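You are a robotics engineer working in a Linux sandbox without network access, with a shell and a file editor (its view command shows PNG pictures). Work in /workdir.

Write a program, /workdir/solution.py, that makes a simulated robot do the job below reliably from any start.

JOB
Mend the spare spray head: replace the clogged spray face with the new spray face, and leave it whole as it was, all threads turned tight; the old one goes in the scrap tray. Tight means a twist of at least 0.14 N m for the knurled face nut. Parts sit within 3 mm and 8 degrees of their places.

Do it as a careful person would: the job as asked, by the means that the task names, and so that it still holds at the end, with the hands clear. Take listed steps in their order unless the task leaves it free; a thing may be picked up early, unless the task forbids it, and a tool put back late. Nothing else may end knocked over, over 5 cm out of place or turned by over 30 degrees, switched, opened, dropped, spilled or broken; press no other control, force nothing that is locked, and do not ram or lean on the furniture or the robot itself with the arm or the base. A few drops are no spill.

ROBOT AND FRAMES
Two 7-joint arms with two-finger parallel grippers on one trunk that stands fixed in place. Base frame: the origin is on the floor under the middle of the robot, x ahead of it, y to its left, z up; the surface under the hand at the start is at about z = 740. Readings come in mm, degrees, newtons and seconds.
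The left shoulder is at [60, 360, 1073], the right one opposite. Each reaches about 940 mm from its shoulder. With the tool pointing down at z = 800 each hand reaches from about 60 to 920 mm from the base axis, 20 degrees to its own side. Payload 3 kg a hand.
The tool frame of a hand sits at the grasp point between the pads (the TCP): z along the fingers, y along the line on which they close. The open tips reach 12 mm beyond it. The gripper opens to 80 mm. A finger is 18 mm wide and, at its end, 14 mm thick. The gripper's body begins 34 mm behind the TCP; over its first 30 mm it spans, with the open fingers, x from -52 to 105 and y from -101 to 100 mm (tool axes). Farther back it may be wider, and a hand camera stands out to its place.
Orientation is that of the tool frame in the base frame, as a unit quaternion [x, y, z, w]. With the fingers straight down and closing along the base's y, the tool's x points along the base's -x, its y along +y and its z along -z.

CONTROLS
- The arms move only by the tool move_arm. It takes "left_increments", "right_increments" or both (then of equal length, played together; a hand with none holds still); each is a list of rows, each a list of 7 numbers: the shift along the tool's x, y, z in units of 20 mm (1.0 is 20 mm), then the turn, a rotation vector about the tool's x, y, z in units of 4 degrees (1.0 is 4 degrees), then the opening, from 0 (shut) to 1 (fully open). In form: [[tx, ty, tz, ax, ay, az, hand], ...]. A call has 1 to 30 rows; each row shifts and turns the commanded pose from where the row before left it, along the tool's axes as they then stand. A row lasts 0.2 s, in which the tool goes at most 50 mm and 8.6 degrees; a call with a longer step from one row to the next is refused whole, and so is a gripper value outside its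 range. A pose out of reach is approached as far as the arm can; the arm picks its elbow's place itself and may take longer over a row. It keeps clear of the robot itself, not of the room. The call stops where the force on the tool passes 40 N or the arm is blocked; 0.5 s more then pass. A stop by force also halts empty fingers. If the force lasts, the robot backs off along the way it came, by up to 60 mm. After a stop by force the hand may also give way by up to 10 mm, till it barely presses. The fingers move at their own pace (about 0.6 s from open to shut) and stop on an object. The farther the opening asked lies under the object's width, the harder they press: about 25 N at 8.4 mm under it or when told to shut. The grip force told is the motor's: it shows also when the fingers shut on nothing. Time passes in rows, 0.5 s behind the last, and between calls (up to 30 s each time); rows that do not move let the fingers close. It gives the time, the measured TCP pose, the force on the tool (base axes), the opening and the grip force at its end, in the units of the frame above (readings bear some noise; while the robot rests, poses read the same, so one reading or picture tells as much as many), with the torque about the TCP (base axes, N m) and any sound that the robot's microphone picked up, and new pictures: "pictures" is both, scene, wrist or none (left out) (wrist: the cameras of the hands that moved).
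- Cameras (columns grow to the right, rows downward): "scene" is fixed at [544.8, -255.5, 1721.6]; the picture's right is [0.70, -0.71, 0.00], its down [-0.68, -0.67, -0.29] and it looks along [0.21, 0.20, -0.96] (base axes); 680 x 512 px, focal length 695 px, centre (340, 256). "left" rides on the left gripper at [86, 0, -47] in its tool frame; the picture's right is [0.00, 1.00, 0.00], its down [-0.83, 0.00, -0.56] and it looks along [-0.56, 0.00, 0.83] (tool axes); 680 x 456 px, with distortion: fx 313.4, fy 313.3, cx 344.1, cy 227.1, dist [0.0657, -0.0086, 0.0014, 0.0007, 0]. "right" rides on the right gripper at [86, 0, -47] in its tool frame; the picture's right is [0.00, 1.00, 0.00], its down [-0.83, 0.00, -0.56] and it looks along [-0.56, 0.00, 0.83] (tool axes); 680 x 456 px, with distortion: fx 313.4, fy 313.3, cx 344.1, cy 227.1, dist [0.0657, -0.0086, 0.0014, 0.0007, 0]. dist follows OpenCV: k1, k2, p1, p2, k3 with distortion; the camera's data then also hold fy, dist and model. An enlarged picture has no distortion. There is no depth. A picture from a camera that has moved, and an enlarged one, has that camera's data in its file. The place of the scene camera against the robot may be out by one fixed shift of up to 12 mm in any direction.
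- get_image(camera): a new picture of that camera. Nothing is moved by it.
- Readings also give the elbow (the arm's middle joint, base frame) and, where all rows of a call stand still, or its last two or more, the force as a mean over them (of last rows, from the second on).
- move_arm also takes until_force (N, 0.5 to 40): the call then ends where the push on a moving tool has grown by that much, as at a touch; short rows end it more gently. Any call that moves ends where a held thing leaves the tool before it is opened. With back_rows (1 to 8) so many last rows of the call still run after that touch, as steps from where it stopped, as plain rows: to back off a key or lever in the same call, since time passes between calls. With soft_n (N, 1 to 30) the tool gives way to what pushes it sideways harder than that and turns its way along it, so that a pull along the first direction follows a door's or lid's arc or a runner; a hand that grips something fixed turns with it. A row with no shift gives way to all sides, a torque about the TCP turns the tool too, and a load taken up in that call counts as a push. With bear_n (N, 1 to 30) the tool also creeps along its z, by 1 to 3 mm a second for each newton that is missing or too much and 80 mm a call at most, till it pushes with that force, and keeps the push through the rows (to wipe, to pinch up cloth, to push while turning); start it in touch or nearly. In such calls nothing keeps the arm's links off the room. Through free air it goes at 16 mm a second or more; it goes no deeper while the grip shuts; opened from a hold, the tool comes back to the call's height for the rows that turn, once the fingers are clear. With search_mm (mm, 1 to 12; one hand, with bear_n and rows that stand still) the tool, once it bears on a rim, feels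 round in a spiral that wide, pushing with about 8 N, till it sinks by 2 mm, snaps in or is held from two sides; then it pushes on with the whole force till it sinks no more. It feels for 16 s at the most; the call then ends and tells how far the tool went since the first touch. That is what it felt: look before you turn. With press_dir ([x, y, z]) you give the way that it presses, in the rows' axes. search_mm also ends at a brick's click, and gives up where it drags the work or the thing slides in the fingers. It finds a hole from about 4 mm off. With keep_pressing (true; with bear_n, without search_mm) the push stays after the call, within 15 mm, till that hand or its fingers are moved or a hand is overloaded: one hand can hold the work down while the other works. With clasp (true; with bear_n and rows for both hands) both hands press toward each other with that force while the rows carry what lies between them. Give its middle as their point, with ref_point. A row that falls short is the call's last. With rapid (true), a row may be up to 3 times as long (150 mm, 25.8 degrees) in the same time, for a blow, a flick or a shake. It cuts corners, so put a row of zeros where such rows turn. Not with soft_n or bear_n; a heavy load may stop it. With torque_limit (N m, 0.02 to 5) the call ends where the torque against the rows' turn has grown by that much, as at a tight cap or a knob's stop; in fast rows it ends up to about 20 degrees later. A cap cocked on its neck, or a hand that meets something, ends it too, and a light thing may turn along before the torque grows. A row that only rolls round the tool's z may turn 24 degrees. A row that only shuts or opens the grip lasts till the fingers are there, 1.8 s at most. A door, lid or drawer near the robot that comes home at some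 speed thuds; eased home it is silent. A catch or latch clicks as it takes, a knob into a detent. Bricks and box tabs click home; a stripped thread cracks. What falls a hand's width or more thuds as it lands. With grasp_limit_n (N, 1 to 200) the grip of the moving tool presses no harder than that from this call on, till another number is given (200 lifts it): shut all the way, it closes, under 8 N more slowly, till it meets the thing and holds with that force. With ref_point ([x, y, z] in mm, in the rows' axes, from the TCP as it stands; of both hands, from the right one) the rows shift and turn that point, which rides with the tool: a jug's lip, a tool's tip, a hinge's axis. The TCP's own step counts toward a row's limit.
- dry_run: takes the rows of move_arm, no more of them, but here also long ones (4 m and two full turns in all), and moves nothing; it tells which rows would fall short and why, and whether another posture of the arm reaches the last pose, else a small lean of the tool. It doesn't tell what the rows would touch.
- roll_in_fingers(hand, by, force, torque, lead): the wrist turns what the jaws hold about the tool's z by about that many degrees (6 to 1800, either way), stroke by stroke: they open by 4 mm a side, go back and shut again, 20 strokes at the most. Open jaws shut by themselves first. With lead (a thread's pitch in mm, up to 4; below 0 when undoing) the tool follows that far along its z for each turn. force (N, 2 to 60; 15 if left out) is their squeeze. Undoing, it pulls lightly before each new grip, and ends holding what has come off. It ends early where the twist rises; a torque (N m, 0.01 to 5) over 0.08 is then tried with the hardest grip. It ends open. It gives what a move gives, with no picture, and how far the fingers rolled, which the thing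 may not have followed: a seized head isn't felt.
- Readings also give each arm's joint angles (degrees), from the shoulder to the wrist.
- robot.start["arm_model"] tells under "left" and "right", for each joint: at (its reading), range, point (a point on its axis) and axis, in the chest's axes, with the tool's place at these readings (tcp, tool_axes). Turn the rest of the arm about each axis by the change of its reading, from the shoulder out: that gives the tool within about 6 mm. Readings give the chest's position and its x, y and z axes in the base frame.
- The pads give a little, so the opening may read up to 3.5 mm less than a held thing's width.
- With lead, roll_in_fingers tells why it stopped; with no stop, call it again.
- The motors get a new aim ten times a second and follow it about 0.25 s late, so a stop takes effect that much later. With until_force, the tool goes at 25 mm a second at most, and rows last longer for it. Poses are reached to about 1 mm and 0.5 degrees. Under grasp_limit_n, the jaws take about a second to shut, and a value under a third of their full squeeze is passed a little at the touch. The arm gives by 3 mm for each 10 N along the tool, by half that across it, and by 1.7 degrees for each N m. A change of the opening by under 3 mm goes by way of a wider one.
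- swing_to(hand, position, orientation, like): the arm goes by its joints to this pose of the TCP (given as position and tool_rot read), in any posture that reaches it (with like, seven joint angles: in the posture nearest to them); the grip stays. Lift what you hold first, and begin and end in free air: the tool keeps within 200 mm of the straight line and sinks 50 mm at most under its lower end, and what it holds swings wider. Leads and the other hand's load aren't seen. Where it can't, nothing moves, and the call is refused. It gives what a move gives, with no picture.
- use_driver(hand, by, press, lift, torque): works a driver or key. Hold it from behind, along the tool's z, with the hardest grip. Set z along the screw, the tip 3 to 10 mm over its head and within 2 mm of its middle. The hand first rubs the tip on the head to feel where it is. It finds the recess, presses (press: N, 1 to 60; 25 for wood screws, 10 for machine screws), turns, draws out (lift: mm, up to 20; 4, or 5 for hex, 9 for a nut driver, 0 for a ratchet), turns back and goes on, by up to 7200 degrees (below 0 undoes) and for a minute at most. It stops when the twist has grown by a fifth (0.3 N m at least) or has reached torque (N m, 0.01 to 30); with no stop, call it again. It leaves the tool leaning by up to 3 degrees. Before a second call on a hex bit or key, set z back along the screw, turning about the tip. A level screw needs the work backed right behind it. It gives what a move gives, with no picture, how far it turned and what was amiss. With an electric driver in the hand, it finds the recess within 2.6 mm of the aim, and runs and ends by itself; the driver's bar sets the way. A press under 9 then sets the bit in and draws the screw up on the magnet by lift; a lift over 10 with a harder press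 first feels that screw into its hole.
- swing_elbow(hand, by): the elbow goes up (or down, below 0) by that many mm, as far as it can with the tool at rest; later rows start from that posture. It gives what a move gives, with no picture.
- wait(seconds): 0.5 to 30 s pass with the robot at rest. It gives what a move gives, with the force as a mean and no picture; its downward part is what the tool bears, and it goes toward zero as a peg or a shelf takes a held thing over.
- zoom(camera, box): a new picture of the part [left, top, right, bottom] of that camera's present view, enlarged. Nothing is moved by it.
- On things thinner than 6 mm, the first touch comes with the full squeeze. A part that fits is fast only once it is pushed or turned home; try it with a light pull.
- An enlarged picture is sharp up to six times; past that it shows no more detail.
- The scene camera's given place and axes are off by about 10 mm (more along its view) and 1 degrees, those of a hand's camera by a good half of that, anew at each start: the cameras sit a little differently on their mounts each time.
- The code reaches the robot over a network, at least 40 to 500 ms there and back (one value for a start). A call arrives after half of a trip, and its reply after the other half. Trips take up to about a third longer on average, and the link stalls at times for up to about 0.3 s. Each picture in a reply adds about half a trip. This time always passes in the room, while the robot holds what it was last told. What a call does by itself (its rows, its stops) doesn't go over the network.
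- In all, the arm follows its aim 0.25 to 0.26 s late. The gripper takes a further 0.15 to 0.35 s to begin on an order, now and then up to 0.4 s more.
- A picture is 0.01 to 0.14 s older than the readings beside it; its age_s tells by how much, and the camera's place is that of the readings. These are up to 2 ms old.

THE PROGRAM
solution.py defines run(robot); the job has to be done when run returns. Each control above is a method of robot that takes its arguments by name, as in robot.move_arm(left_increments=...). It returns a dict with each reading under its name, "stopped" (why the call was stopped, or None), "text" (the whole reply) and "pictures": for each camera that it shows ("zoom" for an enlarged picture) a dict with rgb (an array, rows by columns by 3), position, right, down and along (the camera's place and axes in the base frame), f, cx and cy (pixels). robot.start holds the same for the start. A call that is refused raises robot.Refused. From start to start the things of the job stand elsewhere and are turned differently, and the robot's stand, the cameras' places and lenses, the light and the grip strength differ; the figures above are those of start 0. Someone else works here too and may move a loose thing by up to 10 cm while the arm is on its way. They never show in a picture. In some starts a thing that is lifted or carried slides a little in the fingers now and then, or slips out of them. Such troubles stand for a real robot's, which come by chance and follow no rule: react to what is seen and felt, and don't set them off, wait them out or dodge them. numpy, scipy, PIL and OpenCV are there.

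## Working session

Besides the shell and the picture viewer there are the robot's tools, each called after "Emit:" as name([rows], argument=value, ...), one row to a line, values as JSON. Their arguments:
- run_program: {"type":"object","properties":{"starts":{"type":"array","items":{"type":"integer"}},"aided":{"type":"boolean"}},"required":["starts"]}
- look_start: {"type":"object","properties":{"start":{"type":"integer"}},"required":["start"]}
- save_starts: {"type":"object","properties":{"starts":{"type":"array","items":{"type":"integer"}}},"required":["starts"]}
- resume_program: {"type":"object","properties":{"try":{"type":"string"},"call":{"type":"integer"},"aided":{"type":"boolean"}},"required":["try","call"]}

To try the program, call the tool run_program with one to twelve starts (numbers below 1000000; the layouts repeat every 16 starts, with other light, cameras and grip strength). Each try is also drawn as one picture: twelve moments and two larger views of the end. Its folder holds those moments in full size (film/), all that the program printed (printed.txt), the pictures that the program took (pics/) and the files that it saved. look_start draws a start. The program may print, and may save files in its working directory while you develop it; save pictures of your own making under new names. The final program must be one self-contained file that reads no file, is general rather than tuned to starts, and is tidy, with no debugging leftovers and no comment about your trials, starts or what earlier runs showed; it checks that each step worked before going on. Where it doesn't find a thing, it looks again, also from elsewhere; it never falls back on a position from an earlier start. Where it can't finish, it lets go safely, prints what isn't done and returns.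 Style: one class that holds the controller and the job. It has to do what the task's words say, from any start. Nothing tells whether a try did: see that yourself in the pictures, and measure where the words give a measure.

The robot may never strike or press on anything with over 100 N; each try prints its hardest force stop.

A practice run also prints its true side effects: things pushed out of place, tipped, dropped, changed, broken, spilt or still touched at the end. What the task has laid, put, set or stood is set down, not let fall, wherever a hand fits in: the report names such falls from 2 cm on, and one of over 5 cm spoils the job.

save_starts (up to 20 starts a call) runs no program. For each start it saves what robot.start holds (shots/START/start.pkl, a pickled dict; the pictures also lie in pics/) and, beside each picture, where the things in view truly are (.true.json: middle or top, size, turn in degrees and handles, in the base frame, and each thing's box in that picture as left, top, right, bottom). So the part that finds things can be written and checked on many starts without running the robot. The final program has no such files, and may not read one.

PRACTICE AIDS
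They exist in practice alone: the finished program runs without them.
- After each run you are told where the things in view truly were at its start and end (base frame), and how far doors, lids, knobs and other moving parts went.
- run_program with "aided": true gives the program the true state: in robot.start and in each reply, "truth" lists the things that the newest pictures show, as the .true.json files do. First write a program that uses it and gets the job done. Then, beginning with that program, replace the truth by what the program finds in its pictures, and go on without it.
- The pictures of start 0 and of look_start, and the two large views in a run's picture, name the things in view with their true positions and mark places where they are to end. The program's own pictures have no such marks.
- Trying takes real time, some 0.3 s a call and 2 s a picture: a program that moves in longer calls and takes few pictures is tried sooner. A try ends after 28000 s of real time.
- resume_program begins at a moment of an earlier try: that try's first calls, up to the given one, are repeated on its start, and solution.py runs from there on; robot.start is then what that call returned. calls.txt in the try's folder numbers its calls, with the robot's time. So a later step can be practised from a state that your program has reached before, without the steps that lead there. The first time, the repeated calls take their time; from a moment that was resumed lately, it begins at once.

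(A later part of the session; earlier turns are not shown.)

```bash
cd /workdir; sed -n 1,480p solution.py
```

```text
"""Mend the spare spray head.

The nut and the bumper ring come off and are parked on the table, the clogged face goes in the scrap
tray, the new face goes on the stud, the ring is pushed home and the nut is turned tight.
Lengths are in mm and angles in degrees, in the base frame unless the tool frame is named.
"""
from contextlib import suppress
from itertools import product
from types import SimpleNamespace as Record

import cv2
import numpy as np
from numpy.linalg import norm
from scipy.optimize import least_squares
from scipy.spatial.transform import Rotation

UP = np.array([0.0, 0.0, 1.0])
DOWN = Rotation.from_quat([0, 1, 0, 0])
HANDS = ("left", "right")
SIDE = {"left": 1, "right": -1}
OTHER = {"left": "right", "right": "left"}

# The robot.
TABLE_Z = 740.0
SHOULDER = np.array([60.0, 360.0, 1073.0])
WRIST_REACH, WRIST_BACK, WRIST_ASIDE = 708.0, 207.0, 88.0
WRIST_MIDDLE, WRIST_SPAN = -45.0, 150.0
CAMERA_AT = np.array([86.0, 0.0, -47.0])
CAMERA_AXES = np.array([[0, 1, 0], [-0.827, 0, -0.562], [-0.562, 0, 0.827]]).T
FINGER_TIP = 12.4
GRIPPER_BODY = np.array(list(product(np.linspace(-52, 105, 9), np.linspace(-101, 101, 11), (-34, -95))))
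REST = np.array([470.0, 520.0, 1000.0])
VANTAGES = np.array([[500.0, 170.0, 1120.0], [600.0, 280.0, 1080.0], [440.0, 60.0, 1060.0]])
EASY_REACH = 785.0
TRIES = 12

# The work. Heights on the head count from the top of a seated spray face.
FACE_TOP_Z = TABLE_Z + 90
STUD_TOP, GASKET = 12.0, -12.0
PITCH, THREAD, STROKE = 1.0, 6.0, 240.0
SNUG, TIGHT, FIRM, SQUEEZE = 0.1, 0.18, 0.27, 34
HEAD_ON_PLATE, LEVER_WIDTH = 40.0, 14.0
PLATE, TRAY, PAN, LEAFLET_WIDTH = (180, 110), (140, 110), (170, 170), 420
HOLES = np.array([[r * np.cos(a), r * np.sin(a), 0]
                  for r in (13.5, 17.5) for a in np.radians(np.arange(0, 360, 30))])

# The map of the table top: its middle, its cells to a side, and their width.
MAP_MIDDLE, MAP_CELLS, MAP_STEP = np.array([700.0, 0.0]), 600, 2.0
MAP = MAP_MIDDLE + MAP_STEP * (np.moveaxis(np.indices((MAP_CELLS, MAP_CELLS)), 0, 2) - MAP_CELLS // 2)


class SprayHeadRepair:
    """The controller and the job. A step that fails for good raises RuntimeError."""

    def __init__(self, robot):
        self.robot = robot
        self.state = robot.start
        self.lens = dict(robot.start["pictures"])
        self.grey = {hand: np.median(self.lens[hand]["rgb"].reshape(-1, 3), axis=0) for hand in HANDS}
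        self.mount = {hand: np.zeros(6) for hand in HANDS}
        self.hand = self.main = "left"
        self.opening = {hand: 80.0 for hand in HANDS}
        self.loads = {hand: None for hand in HANDS}
        self.heard, self.blocked, self.doubted, self.head_lost = "", [], None, True
        self.head = self.plate = self.tray = self.pan = self.leaflet = self.rough = None
        self.nut = self.new_part("knurled face nut", "brass", 10.5, 8.5,
                                 [(-10.5, 10.8), (5, 10.9), (9.1, 11), (10.5, 9.8)])
        self.ring = self.new_part("bumper ring", "green", -10, 1.5,
                                  [(-14, 29.7), (10, 30), (12.5, 29.7), (14, 28.6)])
        self.old = self.new_part("clogged spray face", "tan", -6, 7.5, [(-6, 24), (6, 24)])
        self.new = self.new_part("new spray face", "white", -6, 7.5, [(-6, 24), (6, 24)])
        self.parts = [self.nut, self.ring, self.old, self.new]
        self.new.on_head = False

    @staticmethod
    def new_part(name, tint, seat, grip, profile):
        """A round part. seat: its middle's height on the head; grip: the TCP's height over its middle;
        profile: (height, radius) pairs from its middle; axis: where its top points; sure: whether that is known."""
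        profile = np.array(profile, float)
        return Record(name=name, tint=tint, seat=seat, grip=grip, profile=profile, is_face=tint in ("tan", "white"),
                      half=profile[-1, 0], radius=round(profile[:, 1].max()), on_head=True, at=None, axis=UP, sure=True)

    # ------------------------------------------------------------------ geometry

    @staticmethod
    def heading(angle):
        return np.array([np.cos(np.radians(angle)), np.sin(np.radians(angle)), 0.0])

    @staticmethod
    def spin(angle):
        return Rotation.from_euler("z", angle, degrees=True)

    @staticmethod
    def angle_between(a, b):
        return np.degrees(np.arctan2(norm(np.cross(a, b)), np.dot(a, b)))

    def turn_onto(self, a, b):
        """The least rotation that takes direction a to direction b."""
        axis = np.cross(a, b)
        axis = axis / norm(axis) if norm(axis) > 1e-9 else np.array([1.0, 0.0, 0.0])
        return Rotation.from_rotvec(axis * self.angle_between(a, b), degrees=True)

    def circles(self, profile, at, axis, count=48):
        """Points on the circles of a profile that is set at a place along an axis."""
        a = np.linspace(0, 2 * np.pi, count, endpoint=False)
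        local = np.concatenate([np.c_[r * np.cos(a), r * np.sin(a), np.full(count, z)] for z, r in profile])
        return at + self.turn_onto(UP, axis).apply(local)


    # ------------------------------------------------------------------ pictures

    def as_view(self, picture, hand):
        """A picture without distortion, balanced so that the table is grey, with its camera's given pose."""
        rgb = picture["rgb"]
        if "dist" in picture:
            matrix = np.array([[picture["f"], 0, picture["cx"]], [0, picture["f"], picture["cy"]], [0, 0, 1]])
            maps = cv2.initUndistortRectifyMap(matrix, np.array(picture["dist"]), None, matrix, rgb.shape[1::-1],
                                               cv2.CV_32FC1)
            rgb = cv2.remap(rgb, *maps, cv2.INTER_LINEAR, borderMode=cv2.BORDER_REPLICATE)
        axes = np.array([picture["right"], picture["down"], picture["along"]]).T
        return Record(rgb=(rgb * (140 / self.grey[hand])).astype(np.float32), hand=hand, f=picture["f"],
                      open=self.opening[hand] > 70,
                      origin=np.array(picture["position"]), axes=Rotation.from_matrix(axes).as_matrix(),
                      middle=np.array([picture["cx"], picture["cy"]]))

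    def camera(self, view):
        """The camera's place and axes, corrected for the way it sits on its mount."""
        mount = self.mount[view.hand]
        return (view.origin + view.axes @ mount[:3],
                view.axes @ Rotation.from_rotvec(mount[3:], degrees=True).as_matrix())

    def project(self, view, points):
        origin, axes = self.camera(view)
        local = (points - origin) @ axes
        return view.middle + view.f * local[..., :2] / np.maximum(local[..., 2:], 1)

    def on_level(self, view, pixels, z):
        """Where the rays through these pixels meet the level plane at height z."""
        origin, axes = self.camera(view)
        rays = np.c_[(pixels - view.middle) / view.f, np.ones(len(pixels))] @ axes.T
        return origin + rays * ((z - origin[2]) / rays[:, 2])[:, None]

    def scale(self, view, point):
        """Pixels to the mm at a point."""
        origin, axes = self.camera(view)
        return view.f / max((point - origin) @ axes[:, 2], 30)

    @staticmethod
    def sample(image, pixels):
        return cv2.remap(image, pixels.astype(np.float32), None, cv2.INTER_LINEAR, borderMode=cv2.BORDER_REPLICATE)

    def top_view(self, view, image, z, middle=MAP_MIDDLE, cells=MAP_CELLS, step=MAP_STEP):
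        """The image laid on the level plane at z (rows along x, columns along y), and where it is seen."""
        line = (np.arange(cells) - cells // 2) * step
        x, y = np.meshgrid(middle[0] + line, middle[1] + line, indexing="ij")
        pixels = self.project(view, np.dstack([x, y, np.full_like(x, z)]))
        seen = np.all((pixels > 2) & (pixels < np.array(image.shape[1::-1]) - 3), axis=2)
        across, down = np.moveaxis(pixels - view.middle, 2, 0) / view.f
        seen &= (down < 0.27) | (abs(across) < 0.28) if view.open else down < 0.1
        image = cv2.GaussianBlur(image, (0, 0), 0.4 * max(1, step * self.scale(view, np.r_[middle[:2], z])))
        return self.sample(image, pixels), seen

    @staticmethod
    def tint(view, name):
        """How much each pixel shows a colour; from 0.5 on it counts as that colour."""
        r, g, b = cv2.split(cv2.GaussianBlur(view.rgb, (0, 0), 0.8))
        warm = (r - b) / (r + b + 25)
        warm -= np.median((warm * (abs(warm) < 0.08))[::4, ::4])
        amount = {
            "green": lambda: np.minimum((g - r) / (g + r + 20) / 0.3, (g - b) / (g + b + 20) * 12 + 0.5),
            "brass": lambda: warm / 0.36 * (g > 0.6 * r) * (g < 1.15 * r),
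            "red": lambda: (r - g) / (r + g + 25) * 4 - 0.8,
            "tan": lambda: warm / 0.16 * (warm < 0.3) * (g > 0.7 * r),
            "white": lambda: np.log((r + g + b + 15) / 435) / 1.2 + 0.3,
            "dark": lambda: (125 - (r + g + b) / 3) / 70 * (r < 1.5 * g),
        }[name]()
        return np.clip(amount, 0, 1).astype(np.float32)

    @staticmethod
    def brightness(view):
        return np.log(view.rgb.mean(axis=2) + 10)

    @staticmethod
    def kernel(shape, reach, yaw=0.0, step=MAP_STEP):
        """A filter from shape(u, v), with u along the yaw and v across it."""
        line = np.arange(-int(reach / step), int(reach / step) + 1) * step
        x, y = np.meshgrid(line, line, indexing="ij")
        c, s = np.cos(np.radians(yaw)), np.sin(np.radians(yaw))
        return shape(c * x + s * y, c * y - s * x).astype(np.float32)

    @staticmethod
    def mean_under(image, kernel):
        return cv2.filter2D(image, -1, kernel / kernel.sum(), borderType=cv2.BORDER_CONSTANT)

    # ------------------------------------------------------------------ finding things roughly

    def merged(self, views, feature, z):
        """The least of a feature over the views that see each place of the map."""
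        flats = [self.top_view(view, feature(view), z) for view in views]
        least = np.min([np.where(seen, flat, 2) for flat, seen in flats], axis=0)
        return least * (least < 2)

    def before_leaflet(self):
        """The part of the map on the robot's side of the leaflet's lower edge."""
        if self.leaflet is None:
            return np.ones((MAP_CELLS, MAP_CELLS), bool)
        offset = MAP - self.leaflet.at[:2]
        behind, aside = offset @ self.heading(self.leaflet.yaw)[:2], offset @ self.heading(self.leaflet.yaw + 90)[:2]
        return (behind < -4) | (abs(aside) > LEAFLET_WIDTH / 2 + 30 + behind)

    @staticmethod
    def best_turned(image, yaws, rate):
        """Turns the map by each yaw, so that its rows run along it, and gives the best place by rate(map)."""
        best = None
        for yaw in yaws:
            turn = cv2.getRotationMatrix2D((MAP_CELLS // 2,) * 2, float(yaw), 1)
            score = rate(cv2.warpAffine(image, turn, image.shape[:2], flags=cv2.INTER_LINEAR | cv2.WARP_INVERSE_MAP))
            _, most, _, cell = cv2.minMaxLoc(score)
            if best is None or most > best.score:
                column, row = turn @ (*cell, 1)
                best = Record(score=most, yaw=yaw, at=np.r_[MAP[0, 0] + MAP_STEP * np.array([row, column]), TABLE_Z])
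        return best

    def best_rectangle(self, image, size, inner, outer, least):
        """The rectangle whose inner band has most of a feature and whose outer band has least; or None.
        A band is a range of distances from the outline, below 0 inside it."""
        def band_mean(turned, band):
            boxes = [[int((side + 2 * grow) / MAP_STEP) | 1 for side in size[::-1]] for grow in band]
            low, high = (cv2.boxFilter(turned, -1, box, normalize=False, borderType=cv2.BORDER_CONSTANT)
                         for box in boxes)
            return (high - low) / float(np.prod(boxes[1]) - np.prod(boxes[0]))

        best = self.best_turned((image * self.before_leaflet()).astype(np.float32),
                                range(0, 90 if size[0] == size[1] else 180, 3),
                                lambda turned: band_mean(turned, inner) - band_mean(turned, outer))
        return best if best.score > least else None

    def find_tray(self, views):
        red = self.merged(views, lambda view: self.tint(view, "red"), TABLE_Z + 20)
        return self.best_rectangle(red, TRAY, (-40, 0), (4, 20), 0.5)

    def find_plate(self, views):
        """The valve's dark plate, within the arms' reach."""
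        def dark(view):
            return np.maximum(self.tint(view, "dark"), self.tint(view, "green"))
        in_reach = norm(abs(MAP) - SHOULDER[:2], axis=2) < EASY_REACH + 130
        return self.best_rectangle(self.merged(views, dark, TABLE_Z + 10) * in_reach, PLATE, (-16, 0), (0, 16), 0.3)

    def edges(self, view, z):
        """Sharp changes of brightness on the map."""
        flat, seen = self.top_view(view, self.brightness(view), z)
        slope = np.hypot(cv2.Sobel(flat, -1, 1, 0), cv2.Sobel(flat, -1, 0, 1)) / 8
        return np.minimum(slope / 0.06, 1), seen

    def find_pan(self, views):
        found = [self.best_rectangle(np.multiply(*self.edges(view, TABLE_Z + 12)), PAN, (-6, 2), (-40, -20), 0.45)
                 for view in views]
        return max(filter(None, found), key=lambda pan: pan.score, default=None)

    def unlike_table(self, views):
        """Where the map is dark or coloured in every view."""
        def unlike(view):
            rgb = cv2.GaussianBlur(view.rgb, (0, 0), 1)
            return ((np.ptp(rgb, axis=2) > 0.22 * rgb.max(axis=2)) | (rgb.mean(axis=2) < 85)).astype(np.float32)
        return self.merged(views, unlike, TABLE_Z) > 0.5

    def find_leaflet(self, views, plate):
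        """The leaflet's lower edge: the nearest long step from table to paper beyond the valve's plate.
        Its yaw points behind it."""
        def rate(turned):
            step = cv2.blur(turned, (int(LEAFLET_WIDTH / MAP_STEP), 1), borderType=cv2.BORDER_CONSTANT)
            return np.where(step > 0.5, step + 3 - MAP[..., 0] / 800, 0).astype(np.float32)

        unlike = cv2.dilate(self.unlike_table(views).astype(np.uint8), np.ones((11, 1), np.uint8))
        after_table, steps = (np.roll(unlike, 10, axis=0) == 0) & (MAP[..., 0] > plate.at[0]), []
        for view in views:
            flat, seen = self.top_view(view, self.brightness(view), TABLE_Z)
            paper = cv2.dilate(flat, np.ones((9, 1), np.uint8))
            step = np.minimum(np.roll(flat, -2, axis=0) - np.roll(flat, 2, axis=0),
                              np.roll(paper, -5, axis=0) - np.roll(paper, 7, axis=0))
            steps.append(np.clip(step / 0.15, 0, 1) * (seen & np.roll(seen, 8, axis=0) & after_table))
        best = self.best_turned(np.max(steps, axis=0), np.arange(-36, 37, 1.5), rate)
        return best if best.score > 0 else None

    def find_rough(self, views):
        """Where the map is not known to be plain table."""
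        smooth = np.any([seen & (cv2.blur(edges, (5, 5)) < 0.6)
                         for edges, seen in (self.edges(view, TABLE_Z) for view in views)], axis=0)
        rough = ~smooth | self.unlike_table(views) | ~self.before_leaflet()
        return cv2.morphologyEx(rough.astype(np.uint8), cv2.MORPH_OPEN, np.ones((5, 5), np.uint8)) > 0

    def likely_places(self, part, views, count=4):
        """Places on the table where something has the part's colour and size, the likeliest first."""
        z = TABLE_Z + part.half * (1 + part.is_face)
        radius = np.hypot(part.radius, part.half / 2)
        distance = self.kernel(np.hypot, radius + 12)
        around = self.kernel(lambda u, v: np.arctan2(u, v), radius + 12)
        score = np.full((MAP_CELLS, MAP_CELLS), -1, np.float32)
        for view in views:
            flat, seen = self.top_view(view, self.tint(view, part.tint), z)
            contrasts = []
            for middle in np.arange(0, 2 * np.pi, np.pi / 3):
                sector = np.cos(around - middle) > 0.85
                inside = sector & (distance > 0.35 * radius) & (distance < radius - 2)
                outside = sector & (distance > radius + 2) & (distance < radius + 12)
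                contrasts.append(self.mean_under(flat, inside.astype(np.float32))
                                 - self.mean_under(flat, outside.astype(np.float32)))
            score = np.maximum(score, np.sort(contrasts, axis=0)[:3].mean(axis=0) * seen)
        score[~self.before_leaflet()] = -1
        places = []
        while len(places) < count and score.max() > 0.03:
            place = MAP[np.unravel_index(score.argmax(), score.shape)]
            places.append(np.r_[place, TABLE_Z + part.half])
            score[norm(MAP - place, axis=2) < 45] = -1
        return places

    # ------------------------------------------------------------------ measuring things finely

    def dark_dots(self, view, near, width=2.0):
        """The middles of the dark dots that would be about that wide at a place."""
        scale = self.scale(view, near) * width / 2
        grey = cv2.GaussianBlur(view.rgb.mean(axis=2), (0, 0), 0.2 * scale)
        size = int(3.6 * scale) | 1
        filled = cv2.morphologyEx(grey, cv2.MORPH_CLOSE, cv2.getStructuringElement(cv2.MORPH_ELLIPSE, (size, size)))
        depth = (filled - grey) / (filled + 10)
        deepest = cv2.dilate(depth, np.ones((size // 2 | 1,) * 2, np.uint8))
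        dark = depth > np.maximum(0.07, deepest / 2)
        _, _, stats, middles = cv2.connectedComponentsWithStats(dark.astype(np.uint8))
        area, box = stats[:, 4] / scale ** 2, stats[:, 2:4] / scale
        return middles[(area > 0.8) & (area < 6) & (box.max(axis=1) < 3.4) & (area > 0.5 * box.prod(axis=1))]

    @staticmethod
    def hole_places(pose):
        return pose[:3] + Rotation.from_rotvec(pose[3:]).apply(HOLES)

    def read_holes(self, view, near):
        """The pose of a face's top from its holes, which stand in pairs on twelve spokes; or None."""
        dots = self.dark_dots(view, near)
        flat = self.on_level(view, dots, near[2])
        gaps = norm(flat[:, None] - flat, axis=2)
        inner, outer = np.nonzero((gaps > 2.3) & (gaps < 5.8))
        hubs = flat[inner] - 3.4 * (flat[outer] - flat[inner])
        scale, found = self.scale(view, near), []
        free = np.ones(len(hubs), bool)
        while free.sum() >= 4 and len(found) < 3:
            close = (norm(hubs[:, None] - hubs, axis=2) < 2.5) & free & free[:, None]
            pairs = close[close.sum(axis=1).argmax()]
            if pairs.sum() < 4:
                break
            free &= ~pairs
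            hub = hubs[pairs].mean(axis=0)
            spokes = np.arctan2(*(flat[outer[pairs]] - hub)[:, 1::-1].T)
            phase = np.angle(np.exp(12j * spokes).sum()) / 12
            index = np.round((spokes - phase) / np.radians(30)).astype(int) % 12
            index, pixels = np.r_[index, index + 12], dots[np.r_[inner[pairs], outer[pairs]]]
            origin, size = self.camera(view)[0], np.median(norm(flat[outer[pairs]] - hub, axis=1)) / norm(HOLES[-1])
            pose = np.r_[origin + (hub - origin) / size, 0, 0, phase]
            for blur in (0.4, 0.15):
                pose = least_squares(lambda x: (self.project(view, self.hole_places(x)[index]) - pixels).ravel(),
                                     pose, loss="cauchy", f_scale=blur * scale, x_scale="jac").x
                misses = norm(self.project(view, self.hole_places(pose))[:, None] - dots, axis=2) / scale
                index = np.nonzero(misses.min(axis=1) < 0.35)[0]
                pixels = dots[misses.argmin(axis=1)[index]]
                if len(index) < 10:
                    break
            else:
                found.append(Record(at=pose[:3], axis=Rotation.from_rotvec(pose[3:]).apply(UP), pose=pose,
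                                    index=index, pixels=pixels, view=view))
                found[-1].tint = self.face_tint(found[-1])
        return min(found, key=lambda face: norm(face.at - near), default=None)

    def grey_at(self, view, points):
        return self.sample(view.rgb.mean(axis=2), self.project(view, points)[None])[0]

    def face_tint(self, face):
        """A new face has black holes in white; a clogged one has pale holes in tan."""
        holes = self.hole_places(face.pose)[face.index]
        between = face.at + Rotation.from_rotvec(face.axis * np.radians(15)).apply(holes - face.at)
        contrast = np.median(self.grey_at(face.view, holes) / (self.grey_at(face.view, between) + 1))
        return "white" if contrast < 0.45 else "tan"

    def read_gasket(self, view, near):
        """The bare head's place from its black gasket, as the top of a seated face; or None."""
        step, cells = 0.25, 320
        flat, _ = self.top_view(view, view.rgb.mean(axis=2), near[2] + GASKET, near, cells, step)
        radius = self.kernel(np.hypot, 24, step=step)
        gasket = (radius > 17.6) & (radius < 22.4)
        beside = (radius > 15.5) & (radius < 23.8) & ~gasket
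        weights = (gasket / gasket.sum() - beside / beside.sum()).astype(np.float32)
        score = cv2.filter2D(np.clip((115 - flat) / 45, 0, 1), -1, weights, borderType=cv2.BORDER_CONSTANT)
        cell = np.array(np.unravel_index(score.argmax(), score.shape))
        return near + np.r_[(cell - cells // 2) * step, 0] if score.max() > 0.45 else None

    def outline(self, view, part, at, axis):
        """The corners of a part's outline in a view. Of the new face, only the upper rim stands out."""
        profile = part.profile[-1:] * [np.sign(axis[2]), 1] if part is self.new else part.profile
        return cv2.convexHull(self.project(view, self.circles(profile, at, axis)).astype(np.float32))[:, 0]

    def plain_rim(self, view, near):
        """Points on the rim of the new face's plain side: the first sharp step on each ray from its bore."""
        scale, best, least = self.scale(view, near), None, 0.5
        bright = cv2.GaussianBlur(self.brightness(view), (0, 0), 0.25 * scale)
        radii, angles = np.arange(8, 40, 0.25), np.radians(np.arange(0, 360, 4))
        rays, tan = np.c_[np.cos(angles), np.sin(angles)], self.tint(view, "tan")
        for bore in self.dark_dots(view, near, 6.5):
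            if np.median(self.sample(tan, bore + 9 * scale * rays[None])) > 0.4:
                continue
            line = self.sample(bright, bore + scale * radii[:, None] * rays[:, None])
            steps = abs(line[:, 4:] - line[:, :-4])
            peaks = (steps > 0.05) & (steps >= cv2.dilate(steps, np.ones((1, 7), np.uint8)))
            reach = np.where(peaks.any(axis=1), radii[2 + peaks.argmax(axis=1)], np.inf)
            good = (reach > 11) & (reach < 38)
            rough = np.mean(~good | (abs(np.where(good, reach, 0) - np.roll(reach, 1)) > 1))
            if rough < least:
                best, least = bore + scale * reach[good, None] * rays[good], rough
        return best

    @staticmethod
    def without_bars(mask, width):
        """The patches of a mask, filled, without the bars on them that are thinner than a width in pixels."""
        patches = cv2.findContours(mask, cv2.RETR_EXTERNAL, cv2.CHAIN_APPROX_SIMPLE)[0]
        filled = cv2.drawContours(mask.copy(), patches, -1, 1, cv2.FILLED)
        shallow = cv2.distanceTransform(filled, cv2.DIST_L2, 5) < width / 2
        return filled & (cv2.distanceTransform(shallow.astype(np.uint8), cv2.DIST_L2, 5) < 0.6 * width)

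    def border(self, view, part, near, within=None):
        """Points on the border of the patch of the part's colour that lies nearest to a place; or None."""
        if part is self.new:
            return self.plain_rim(view, near)
        scale = self.scale(view, near)
        mask = (self.tint(view, part.tint) > 0.5).astype(np.uint8)
        if part is self.old:
            mask = cv2.morphologyEx(mask, cv2.MORPH_CLOSE, np.ones((int(5 * scale) | 1,) * 2, np.uint8))
        if within is not None:
            corners = np.round(self.outline(view, part, near, part.axis)).astype(np.int32)
            outside = cv2.fillConvexPoly(np.ones_like(mask), corners, 0)
            mask &= cv2.distanceTransform(outside, cv2.DIST_L2, 3) < within * scale
        elif part is self.ring:
            mask = self.without_bars(mask, LEVER_WIDTH * scale)
        mask = cv2.morphologyEx(mask, cv2.MORPH_OPEN, np.ones((int(1.5 * scale) | 1,) * 2, np.uint8))
        patches = [patch[:, 0] for patch in cv2.findContours(mask, cv2.RETR_EXTERNAL, cv2.CHAIN_APPROX_NONE)[0]
                   if cv2.contourArea(patch) > 1.5 * part.radius * part.half * scale ** 2]
        if not patches:
            return None
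        patch = min(patches, key=lambda patch: norm(patch.mean(axis=0) - self.project(view, near)))
        corners = cv2.convexHull(patch)[:, 0]
        corners = np.r_[corners, corners[:1]]
        way = np.r_[0, np.cumsum(norm(np.diff(corners, axis=0), axis=1))]
        points = np.column_stack([np.interp(np.linspace(0, way[-1], 140), way, line) for line in corners.T])
        points = points[np.all((points > 8) & (points < np.array(mask.shape[::-1]) - 9), axis=1)
                        & (norm(points[:, None] - patch, axis=2).min(axis=1) < 2.5 * scale)]
        return points if len(points) > 40 else None

    def outline_misses(self, view, border, part, at, axis):
        """How far, in mm, each point of a border lies outside the part's outline."""
        corners = self.outline(view, part, at, axis).astype(float)
        sides = np.roll(corners, -1, axis=0) - corners
        normals = sides[:, ::-1] * [1, -1] / norm(sides, axis=1)[:, None]
        return ((border @ normals.T - (corners * normals).sum(axis=1)).max(axis=1) + 0.5) / self.scale(view, at)

    def fit_outline(self, part, borders, at, axis, freedom, frame=DOWN):
        """The pose whose outline fits the (view, border) pairs, from a guess.
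        freedom: how far the guess may be off along the frame's axes, and about them.
        The unknowns are shifted by 100 so that the solver's relative steps are of an even size."""
        def pose(x):
            return at + frame.apply(x[:3]), Rotation.from_rotvec(frame.apply(x[3:6]), degrees=True).apply(axis)

        def misses(x):
            return np.concatenate([self.outline_misses(*seen, part, *pose(x)) for seen in borders]) - x[6]

        def residuals(x, blur):
            miss = misses(x - 100) / blur
            return np.r_[np.sign(miss) * np.sqrt(np.log1p(miss ** 2)), 3 * (x - 100) / np.r_[freedom, 0.1]]

        x = np.zeros(7)
        for blur in (2.0, 0.25):
            x = least_squares(residuals, x + 100, args=(blur,), diff_step=5e-4, max_nfev=25).x - 100
        (place, direction), left = pose(x), abs(misses(x))
        return Record(at=place, axis=direction, fit=np.mean(left < (1.2 if part is self.old else 0.6)),
                      miss=np.mean(np.minimum(left, 1)))
```

```bash
cd /workdir; sed -n 480,960p solution.py
```

```text
                      miss=np.mean(np.minimum(left, 1)))

    def crossing(self, borders):
        """The point nearest to the rays through the middles of the (view, border) pairs."""
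        across, sums = np.zeros((3, 3)), np.zeros(3)
        for view, border in borders:
            origin = self.camera(view)[0]
            ray = self.on_level(view, border.mean(axis=0)[None], TABLE_Z)[0] - origin
            aside = np.eye(3) - np.outer(ray, ray) / (ray @ ray)
            across, sums = across + aside, sums + aside @ origin
        return np.linalg.solve(across, sums)

    def top_is_up(self, view, part):
        """Whether a ring or a nut that lies flat shows its top, which is smooth where its underside is open."""
        inner, outer = (np.log(10 + self.grey_at(view, self.circles([(part.half, radius)], part.at, UP)))
                        for radius in ((22.6, 26.5) if part is self.ring else (2, 6.5)))
        return np.median(outer - inner) < 0.2

    # ------------------------------------------------------------------ reach and room

    @staticmethod
    def from_shoulder(hand, point):
        return point - SHOULDER * [1, SIDE[hand], 1]

    def bearing(self, hand, point):
        x, y, _ = self.from_shoulder(hand, point)
        return np.degrees(np.arctan2(y, x))

    def attitude(self, point, wrist, lean=0.0):
        """The tool's orientation at a point, by the last joint's angle and the lean of its tip outward."""
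        bearing = self.bearing(self.hand, point)
        return (Rotation.from_rotvec(self.heading(bearing - 90) * lean, degrees=True)
                * self.spin(bearing + SIDE[self.hand] * wrist) * DOWN)

    def lean_and_yaw(self, turn):
        lean = self.turn_onto(-UP, turn.apply(UP))
        return lean.as_rotvec(degrees=True), (lean.inv() * turn * DOWN.inv()).as_rotvec(degrees=True)[2]

    def wrist_angle(self, hand, position, turn):
        """About where the last joint stands at a pose."""
        angle = SIDE[hand] * (self.lean_and_yaw(turn)[1] - self.bearing(hand, position))
        return (angle - WRIST_MIDDLE + 180) % 360 - 180 + WRIST_MIDDLE

    def wrist_place(self, hand, position, turn):
        along = turn.apply(UP)
        outward = np.cross(np.cross(along, self.from_shoulder(hand, position - WRIST_BACK * along)), along)
        return position - WRIST_BACK * along - WRIST_ASIDE * outward / norm(outward)

    def reaches(self, hand, position, turn):
        stretch = norm(self.from_shoulder(hand, self.wrist_place(hand, position, turn)))
        span = WRIST_SPAN - 0.6 * self.angle_between(turn.apply(UP), -UP)
        return 250 < stretch < WRIST_REACH and abs(self.wrist_angle(hand, position, turn) - WRIST_MIDDLE) < span

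    def body_points(self, hand, position, turn):
        """Points on the gripper's body and on the wrist at a pose."""
        return np.r_[position + turn.apply(GRIPPER_BODY),
                     self.circles([(-55, 30), (-35, 65)], self.wrist_place(hand, position, turn), UP, 10)]

    def hand_points(self, hand, position, turn, opening):
        """Points on the whole hand and on its load at a pose."""
        finger = [(0, FINGER_TIP), (7, FINGER_TIP), (14, FINGER_TIP), (0, 0), (16, 0), (20, -12), (28, -24)]
        fingers = [(x, side * (opening / 2 + y), z) for x, side, (y, z) in product((-9, 0, 9), (-1, 1), finger)]
        points = [position + turn.apply(fingers), self.body_points(hand, position, turn)]
        if self.load:
            points.append(self.circles(self.load.part.profile[[0, -1]], position + turn.apply(self.load.offset),
                                       turn.apply(self.load.axis), 16))
        return np.concatenate(points)

    def obstacles(self, skip=None):
        """What stands on the table, as rounded boxes: rows of x, y, yaw, half length, half width, radius, top.
        The walls round a skipped part count as thick, since the fingers must stay within them."""
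        boxes = []

        def add(origin, yaw, along, across, height, radius=0):
            middle = origin + np.mean(along) * self.heading(yaw) + np.mean(across) * self.heading(yaw + 90)
            boxes.append([*middle[:2], yaw, np.ptp(along) / 2, np.ptp(across) / 2, radius, TABLE_Z + height])

        if self.plate:
            add(self.head, self.plate.yaw, (-50, 130), (-55, 55), 12)
            add(self.head, self.plate.yaw, (0, 130), (-46, -20), 45)
            add(self.head, self.plate.yaw, (0, 125), (-18, 18), 60)
            add(self.head, self.plate.yaw, (58, 88), (-29, 29), 68)
            add(self.head, 0, (0, 0), (0, 0), 111 if self.nut.on_head else 94, 30)
            add(self.head, 0, (0, 0), (0, 0), 102, 4)
        for dish, (length, width), height in ((self.tray, TRAY, 32), (self.pan, PAN, 14)):
            wall = np.array([25 if skip and self.within(dish, (length, width), skip.at) else 0, -6])
            for side in (-1, 1) if dish else ():
                add(dish.at, dish.yaw, side * (length / 2 + wall), (-width / 2, width / 2), height)
                add(dish.at, dish.yaw, (-length / 2, length / 2), side * (width / 2 + wall), height)
        for height in range(0, 270, 30) if self.leaflet else ():
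            half = LEAFLET_WIDTH / 2 + 15
            add(self.leaflet.at, self.leaflet.yaw, (0.73 * height, 220), (-half, half), height + 30)
        for part in self.parts:
            if part is not skip and not part.on_head and part.at is not None and not self.holds(part):
                add(part.at, 0, (0, 0), (0, 0), part.at[2] + self.depth(part, part.axis) - TABLE_Z, part.radius + 2)
        return np.array(boxes).reshape(-1, 7)

    @staticmethod
    def depth(part, axis):
        """How far a part reaches below its middle."""
        return part.half * abs(axis[2]) + part.radius * norm(axis[:2])

    @staticmethod
    def gaps(points, boxes):
        """The level distance of each point from each box."""
        offset = (points[:, 0, None] - boxes[:, 0] + 1j * (points[:, 1, None] - boxes[:, 1]))
        offset *= np.exp(-1j * np.radians(boxes[:, 2]))
        along, across = abs(offset.real) - boxes[:, 3], abs(offset.imag) - boxes[:, 4]
        outside = np.hypot(np.maximum(along, 0), np.maximum(across, 0))
        return outside + np.minimum(np.maximum(along, across), 0) - boxes[:, 5]

    def clearance(self, points, boxes):
        return np.maximum(self.gaps(points, boxes), points[:, 2, None] - boxes[:, 6]).min(initial=100)

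    def within(self, thing, size, point, margin=0):
        """Whether a point lies over a rectangle, by a margin."""
        if thing is None:
            return False
        return bool(np.all(abs(self.spin(-thing.yaw).apply(point - thing.at)[:2]) < np.array(size) / 2 - margin))

    def floor_at(self, point):
        """The height of what a thing lies on at a point."""
        if self.within(self.plate, PLATE, point):
            return TABLE_Z + 12
        return TABLE_Z + 4 * (self.within(self.tray, TRAY, point) or self.within(self.pan, PAN, point))

    # ------------------------------------------------------------------ moving

    def reading(self, name):
        return self.state[f"{self.hand}_{name}"]

    def pose(self):
        return np.array(self.reading("position")), Rotation.from_quat(self.reading("tool_rot"))

    @property
    def load(self):
        """What the working hand holds: the part, with its offset and axis in the tool frame."""
        return self.loads[self.hand]

    def holds(self, part):
        return any(load and load.part is part for load in self.loads.values())

    def play(self, rows, **options):
        """Plays rows of mm and degrees in the tool frame, and tells whether they were stopped."""
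        rows = [[*map(float, row / [20, 20, 20, 4, 4, 4]), self.opening[self.hand] / 80] for row in rows]
        for first in range(0, len(rows), 30):
            self.state = self.robot.move_arm(**{f"{self.hand}_increments": rows[first:first + 30]}, pictures="none",
                                             grasp_limit_n=SQUEEZE, **options)
            self.heard += str(self.state.get("heard", ""))
            self.check_load()
            if self.state["stopped"]:
                return True
        return False

    def check_load(self):
        """Notes where the load is, and raises LookupError if it has left the fingers."""
        if self.load:
            part, (position, turn) = self.load.part, self.pose()
            part.at, part.axis = position + turn.apply(self.load.offset), turn.apply(self.load.axis)
            if self.reading("opening") < 0.7 * 2 * part.radius:
                self.loads[self.hand], part.sure = None, False
                raise LookupError(f"the {part.name} has left the fingers")

    def follow(self, poses, step=40.0, hold=0, **options):
        """Goes through (position, turn) pairs in straight lines."""
        rows, (here, turn) = [], self.pose()
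        for there, next_turn in poses:
            twist = (turn.inv() * next_turn).as_rotvec(degrees=True)
            count = int(max(1, np.ceil(norm(there - here) / step), np.ceil(norm(twist) / 8)))
            for done in range(count):
                axes = turn * Rotation.from_rotvec(twist * done / count, degrees=True)
                rows.append(np.r_[axes.inv().apply(there - here), twist] / count)
            here, turn = there, next_turn
        return self.play(rows + [np.zeros(6)] * hold, **options)

    def rise(self, height, step=20.0, **options):
        position, turn = self.pose()
        return self.follow([(position + height * UP, turn)], step, **options)

    def back_off(self, way):
        position, turn = self.pose()
        self.follow([(position - way * turn.apply(UP), turn)], 20)

    def settle(self, position, turn, tolerance=0.8):
        """Corrects the pose until it is within the tolerance or no longer improves."""
        for _ in range(6):
            here = self.pose()[0]
            if norm(position - here) < tolerance or self.follow([(here + 0.75 * (position - here), turn)], 10):
                return

    def roll(self, angle, lead=PITCH, step=24, **options):
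        count = int(max(1, np.ceil(abs(angle) / step)))
        return self.play([np.array([0, 0, lead * angle / 360, 0, 0, angle]) / count] * count, **options)

    def set_grip(self, opening):
        if opening:
            self.loads[self.hand] = None
        self.opening[self.hand] = opening
        self.play([np.zeros(6)])

    def bearing_down(self, force):
        """The options that make rows bear straight down with a force."""
        return dict(bear_n=force, press_dir=self.pose()[1].inv().apply(-UP).tolist())

    def press(self, force, rows=8, **options):
        self.play([np.zeros(6)] * rows, **self.bearing_down(force), **options)

    def travel(self, target, turn):
        """Goes to a pose over what stands on the table, and carries a load no higher than it must."""
        hand, (start, start_turn), boxes = self.hand, self.pose(), self.obstacles()
        (first_lean, first_yaw), (lean, yaw) = self.lean_and_yaw(start_turn), self.lean_and_yaw(turn)
        swing = (SIDE[hand] * (self.wrist_angle(hand, target, turn) - self.reading("joint angles")[6])
                 + self.bearing(hand, target) - self.bearing(hand, start))
        yaw += 360 * round((first_yaw + swing - yaw) / 360)
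        way = norm((target - start)[:2])
        count = int(max(1, np.ceil(way / 30), np.ceil((abs(yaw - first_yaw) + norm(lean - first_lean)) / 7.9)))
        path = [(start + share * (target - start),
                 Rotation.from_rotvec(first_lean + share * (lean - first_lean), degrees=True)
                 * self.spin(first_yaw + share * (yaw - first_yaw)) * DOWN) for share in np.linspace(0, 1, count + 1)]
        heights = []
        for position, axes in path:
            points = self.hand_points(hand, position, axes, self.reading("opening") if self.load else 80)
            floor = np.where(self.gaps(points, boxes) < 18, boxes[:, 6] + 10, 0).max(axis=1, initial=0)
            floor = np.maximum(floor, TABLE_Z + (40 if self.load or way < 60 else 125))
            heights.append(position[2] + max(0, (floor - points[:, 2]).max()))
        if count > 1:
            heights = [max(heights[max(0, i - 1):i + 2]) for i in range(count + 1)]
            path = [(np.r_[position[:2], height], axes) for (position, axes), height in zip(path, heights)]
        path = [pose for pose in [*path, (target, turn)] if norm(pose[0] - start) > 1 or pose[1] is not path[0][1]]
        if self.follow(path, 32 if self.load else 45):
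            self.rise(40)
            raise LookupError("something is in the hand's way")
        if norm(self.pose()[0] - target) > 15:
            raise LookupError("the hand does not get to its place")

    def switch(self, hand):
        """Goes on with that hand, and takes the other out of its way."""
        if hand != self.hand:
            self.rest()
            self.hand = hand

    def rest(self):
        """Takes the empty hand out of the way, with the arm in an easy posture."""
        if self.pose()[1].apply(UP)[2] > -0.5:
            self.back_off(60)
        self.opening[self.hand], place = 80, REST * [1, SIDE[self.hand], 1]
        self.travel(place, DOWN)
        if abs(self.reading("joint angles")[2]) > 45:
            with suppress(self.robot.Refused):
                self.state = self.robot.swing_to(hand=self.hand, position=place.tolist(),
                                                 orientation=DOWN.as_quat().tolist(),
                                                 like=list(self.robot.start[f"{self.hand}_joint angles"]))

    # ------------------------------------------------------------------ looking

    def look(self, point=None, size=45):
        """A view from the hand's camera: the whole, or enlarged to size mm around a point."""
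        if point is None:
            return self.as_view(self.robot.get_image(camera=self.hand)["pictures"][self.hand], self.hand)
        (position, turn), lens = self.pose(), self.lens[self.hand]
        local = (turn.inv().apply(point - position) - CAMERA_AT) @ CAMERA_AXES - self.mount[self.hand][:3]
        ray = local[:2] / local[2]
        pixel = np.array([lens["cx"], lens["cy"]]) + lens["f"] * ray * (1 + lens["dist"][0] * ray @ ray)
        whole = np.array(lens["rgb"].shape[1::-1])
        half = whole * np.clip(size * lens["f"] / local[2] / whole[1], 0.084, 0.49)
        pixel = np.clip(pixel, half, whole - half)
        box = [int(edge) for edge in (*(pixel - half), *(pixel + half))]
        return self.as_view(self.robot.zoom(camera=self.hand, box=box)["pictures"]["zoom"], self.hand)

    def hover(self, point, distance, wrist=None, aside=0.0):
        """Points the open hand at a place from a distance, leaning no more than its reach asks for."""
        if wrist is None:
            wrist = np.clip(self.wrist_angle(self.hand, *self.pose()), WRIST_MIDDLE - 120, WRIST_MIDDLE + 120)
        self.opening[self.hand], boxes = 80, self.obstacles()
        for farther, lean in product((0, 40, 80, 160), (0, 10, 20, 30, 40)):
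            turn = self.attitude(point, wrist, lean)
            position = point + turn.apply([0, aside, -distance - farther])
            if (self.reaches(self.hand, position, turn)
                    and self.clearance(self.hand_points(self.hand, position, turn, 80), boxes) > 15):
                return self.travel(position, turn)
        raise LookupError("a place is too far off to look at")

    def nearest_hand(self, point):
        return min(HANDS, key=lambda hand: norm(self.from_shoulder(hand, point)))

    def survey(self, attempt):
        """Views of the whole table, from other places at each attempt."""
        views = []
        for hand in sorted(HANDS, key=lambda hand: hand != self.hand):
            self.switch(hand)
            self.opening[hand] = 80
            self.travel(VANTAGES[attempt % len(VANTAGES)] * [1, SIDE[hand], 1], DOWN)
            views.append(self.look())
        return views

    def map_table(self, views):
        self.leaflet = self.find_leaflet(views, self.plate) or self.leaflet
        self.tray = self.find_tray(views) or self.tray
        self.pan = self.find_pan(views) or self.pan
        self.rough = self.find_rough(views)

    def set_head(self, at):
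        self.head, self.head_lost = at, False
        self.plate.at = np.r_[at[:2], TABLE_Z] + HEAD_ON_PLATE * self.heading(self.plate.yaw)
        for part in self.parts:
            if part.on_head:
                part.at, part.axis = at + part.seat * UP, UP

    def read_head(self, near):
        """The head's place by the face on it, or by its gasket where it is bare; None if it is not seen."""
        view = self.look(near, 55)
        if not (self.old.on_head or self.new.on_head):
            return self.read_gasket(view, near)
        face = self.read_holes(view, near)
        return np.r_[face.at[:2], near[2]] if face and abs(face.at[2] - near[2]) < 40 else None

    def find_head(self):
        """Finds the valve's plate, and the head at one of its ends. Gives the views of the table."""
        for attempt in range(len(VANTAGES)):
            views = self.survey(attempt)
            plate = self.find_plate(views)
            if plate is None:
                continue
            self.leaflet = self.find_leaflet(views, plate) or self.leaflet
            middle = np.r_[plate.at[:2], FACE_TOP_Z]
            self.switch(self.nearest_hand(middle))
            self.hover(middle, 100, 0)
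            for end in (-1, 1):
                head = self.read_head(middle + end * HEAD_ON_PLATE * self.heading(plate.yaw))
                if head is not None:
                    plate.yaw += 180 * ((head - middle) @ self.heading(plate.yaw) > 0)
                    self.plate = plate
                    self.set_head(head)
                    return views
        raise RuntimeError("the spray head is not found")

    def measure_head(self):
        """Measures the head again from where the hand is."""
        head = self.read_head(self.head)
        if head is None:
            self.head_lost = True
            raise LookupError("the spray head is not where it was")
        self.set_head(head)

    def calibrate(self):
        """Solves how the hand's camera sits on its mount, from the old face's holes seen from several sides."""
        hand, faces = self.hand, []
        for distance, wrist, aside in ((70, 30, 0), (140, -30, 70), (140, -100, -70), (70, -150, 0)):
            self.hover(self.head, distance, wrist, aside)
            face = self.read_holes(self.look(self.head, 55), self.head)
            if face and norm(face.at - self.head) < 60:
                faces.append(face)
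        if len(faces) < 3:
            self.head_lost = True
            raise LookupError("the spray head is not where it was")

        def misses(x):
            self.mount[hand], rows = x[:6], []
            for face in faces:
                phase = x[8] + np.pi / 6 * round((face.pose[5] - x[8]) / (np.pi / 6))
                holes = self.hole_places(np.r_[x[6:8], FACE_TOP_Z, 0, 0, phase])[face.index]
                rows.append((self.project(face.view, holes) - face.pixels) / self.scale(face.view, self.head))
            return np.r_[np.concatenate(rows).ravel(), 0.1 * x[:6] / [6, 6, 6, 0.6, 0.6, 0.6]]

        x = least_squares(misses, np.r_[np.zeros(6), self.head[:2], faces[0].pose[5]], x_scale="jac").x
        if np.std(misses(x)) > 0.3:
            self.mount[hand] = np.zeros(6)
            raise LookupError("the views of the spray head do not agree")
        self.set_head(np.r_[x[6:8], FACE_TOP_Z])

    def read_face(self, view, part, near):
        """Notes a face's pose if it shows its holes in a view; tells whether it does."""
        face = self.read_holes(view, near + part.half * UP)
        if face is None or face.tint != part.tint:
            return False
        self.note_pose(part, face.at - part.half * face.axis, face.axis)
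        return True

    def note_pose(self, part, at, axis):
        """Notes how a part lies; what is nearly flat is flat."""
        flat = abs(axis[2]) > np.cos(np.arctan(2.5 / part.radius))
        part.at, part.axis = at.copy(), UP * np.sign(axis[2]) if flat else axis
        resting = self.floor_at(at) + self.depth(part, part.axis)
        if abs(at[2] - resting) < 2:
            part.at[2] = resting

    def read_part(self, part):
        """Measures a loose part again, from where the hand is; tells whether it still lies about as noted."""
        view = self.look(part.at, part.radius + 28)
        if part.is_face and part.axis[2] > 0.5:
            return self.read_face(view, part, part.at)
        border = self.border(view, part, part.at)
        if border is None:
            return False
        fit = self.fit_outline(part, [(view, border)], part.at, part.axis, [10, 10, 0.05, 0.2, 0.2, 10])
        if fit.fit < 0.65 or norm(fit.at - part.at) > 8:
            return False
        part.at, part.axis = fit.at, part.axis if self.lies_flat(part) else fit.axis
        return True

    def read_outline(self, part, borders):
        """Notes a part's pose if its outline fits the (view, border) pairs; tells whether it does."""
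        axes = [-UP] if part is self.new else [-UP if part.is_face else UP, *map(self.heading, (0, 45, 90, 135))]
        fit = min((self.fit_outline(part, borders, self.crossing(borders), axis, [10, 10, 10, 60, 60, 60])
                   for axis in axes), key=lambda fit: fit.miss)
        if fit.fit < 0.6 or not TABLE_Z < fit.at[2] < FACE_TOP_Z + 50:
            return False
        self.note_pose(part, fit.at, fit.axis)
        if self.lies_flat(part):
            part.axis = UP if not part.is_face and self.top_is_up(borders[-1][0], part) else -UP
        return True

    def examine(self, part, near):
        """Measures a loose part near a place, in any pose, from up to three sides; tells whether it is there."""
        if not self.reaches(self.hand, near + 100 * UP, self.attitude(near, 0, 20)):
            self.switch(self.nearest_hand(near))
        borders, way = [], np.copysign(1, self.wrist_angle(self.hand, *self.pose()) - WRIST_MIDDLE)
        for wrist in (115, 0, -115):
            self.hover(near, 115, WRIST_MIDDLE + way * wrist)
            view = self.look(near, part.radius + (35 if borders else 45))
            if part.is_face and self.read_face(view, part, near):
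                return True
            if (border := self.border(view, part, near)) is not None:
                if any(self.read_outline(part, [earlier, (view, border)]) for earlier in borders):
                    return True
                borders.append((view, border))
                near = self.on_level(view, border.mean(axis=0)[None], near[2])[0]
        return False

    def likely_spots(self, part):
        """Places where a loose part may be: where it was last, round about, on the head, and all over the table."""
        if part.at is not None:
            last, from_head = np.r_[part.at[:2], TABLE_Z + part.half], norm((part.at - self.head)[:2])
            yield self.head if from_head < 35 else last
            yield from self.likely_places(part, [self.look()], 2)
            if from_head < 100:
                yield self.head
        for attempt in range(len(VANTAGES)):
            views = self.survey(attempt)
            self.map_table(views)
            yield from self.likely_places(part, views)

    def locate(self, part):
        for place in self.likely_spots(part):
            with suppress(LookupError):
                if self.examine(part, place):
                    part.sure = True
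                    return
        raise RuntimeError(f"the {part.name} is not found")

    def measure_load(self):
        """Looks whether the load has slid in the fingers, and notes how it lies now."""
        load, (position, turn) = self.load, self.pose()
        part, found = load.part, None
        view = self.look(part.at, part.radius + 16)
        if part.is_face:
            face = self.read_holes(view, part.at + part.half * part.axis)
            found = face and Record(at=face.at - part.half * face.axis, axis=face.axis, fit=1)
        elif (border := self.border(view, part, part.at, within=10)) is not None:
            found = self.fit_outline(part, [(view, border)], part.at, part.axis, [3, 0.3, 3, 0.5, 8, 0.5], turn)
            if found.fit > 0.5 and norm(found.at - part.at) < 7 and self.angle_between(found.axis, part.axis) < 9:
                return
        if found and found.fit > 0.5:
            load.offset, load.axis = turn.inv().apply(found.at - position), turn.inv().apply(found.axis)
            self.check_load()
        elif self.doubted is not part:
            self.doubted = part
            raise LookupError(f"the {part.name} lies askew in the fingers")
        self.doubted = None

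    # ------------------------------------------------------------------ taking and setting down

    def best_of(self, choices, boxes, least=1.0):
        """The choice of hand, pose and opening that is in reach and has most room for its cost; or None."""
        best, most = None, -np.inf
        for choice in sorted(choices, key=lambda choice: choice.cost):
            pose = choice.hand, choice.position, choice.turn
            if 20 - choice.cost <= most:
                break
            if (self.reaches(*pose) and self.reaches(choice.hand, choice.position + 60 * UP, choice.turn)
                    and self.body_points(*pose)[:, 2].min() > TABLE_Z + 5):
```

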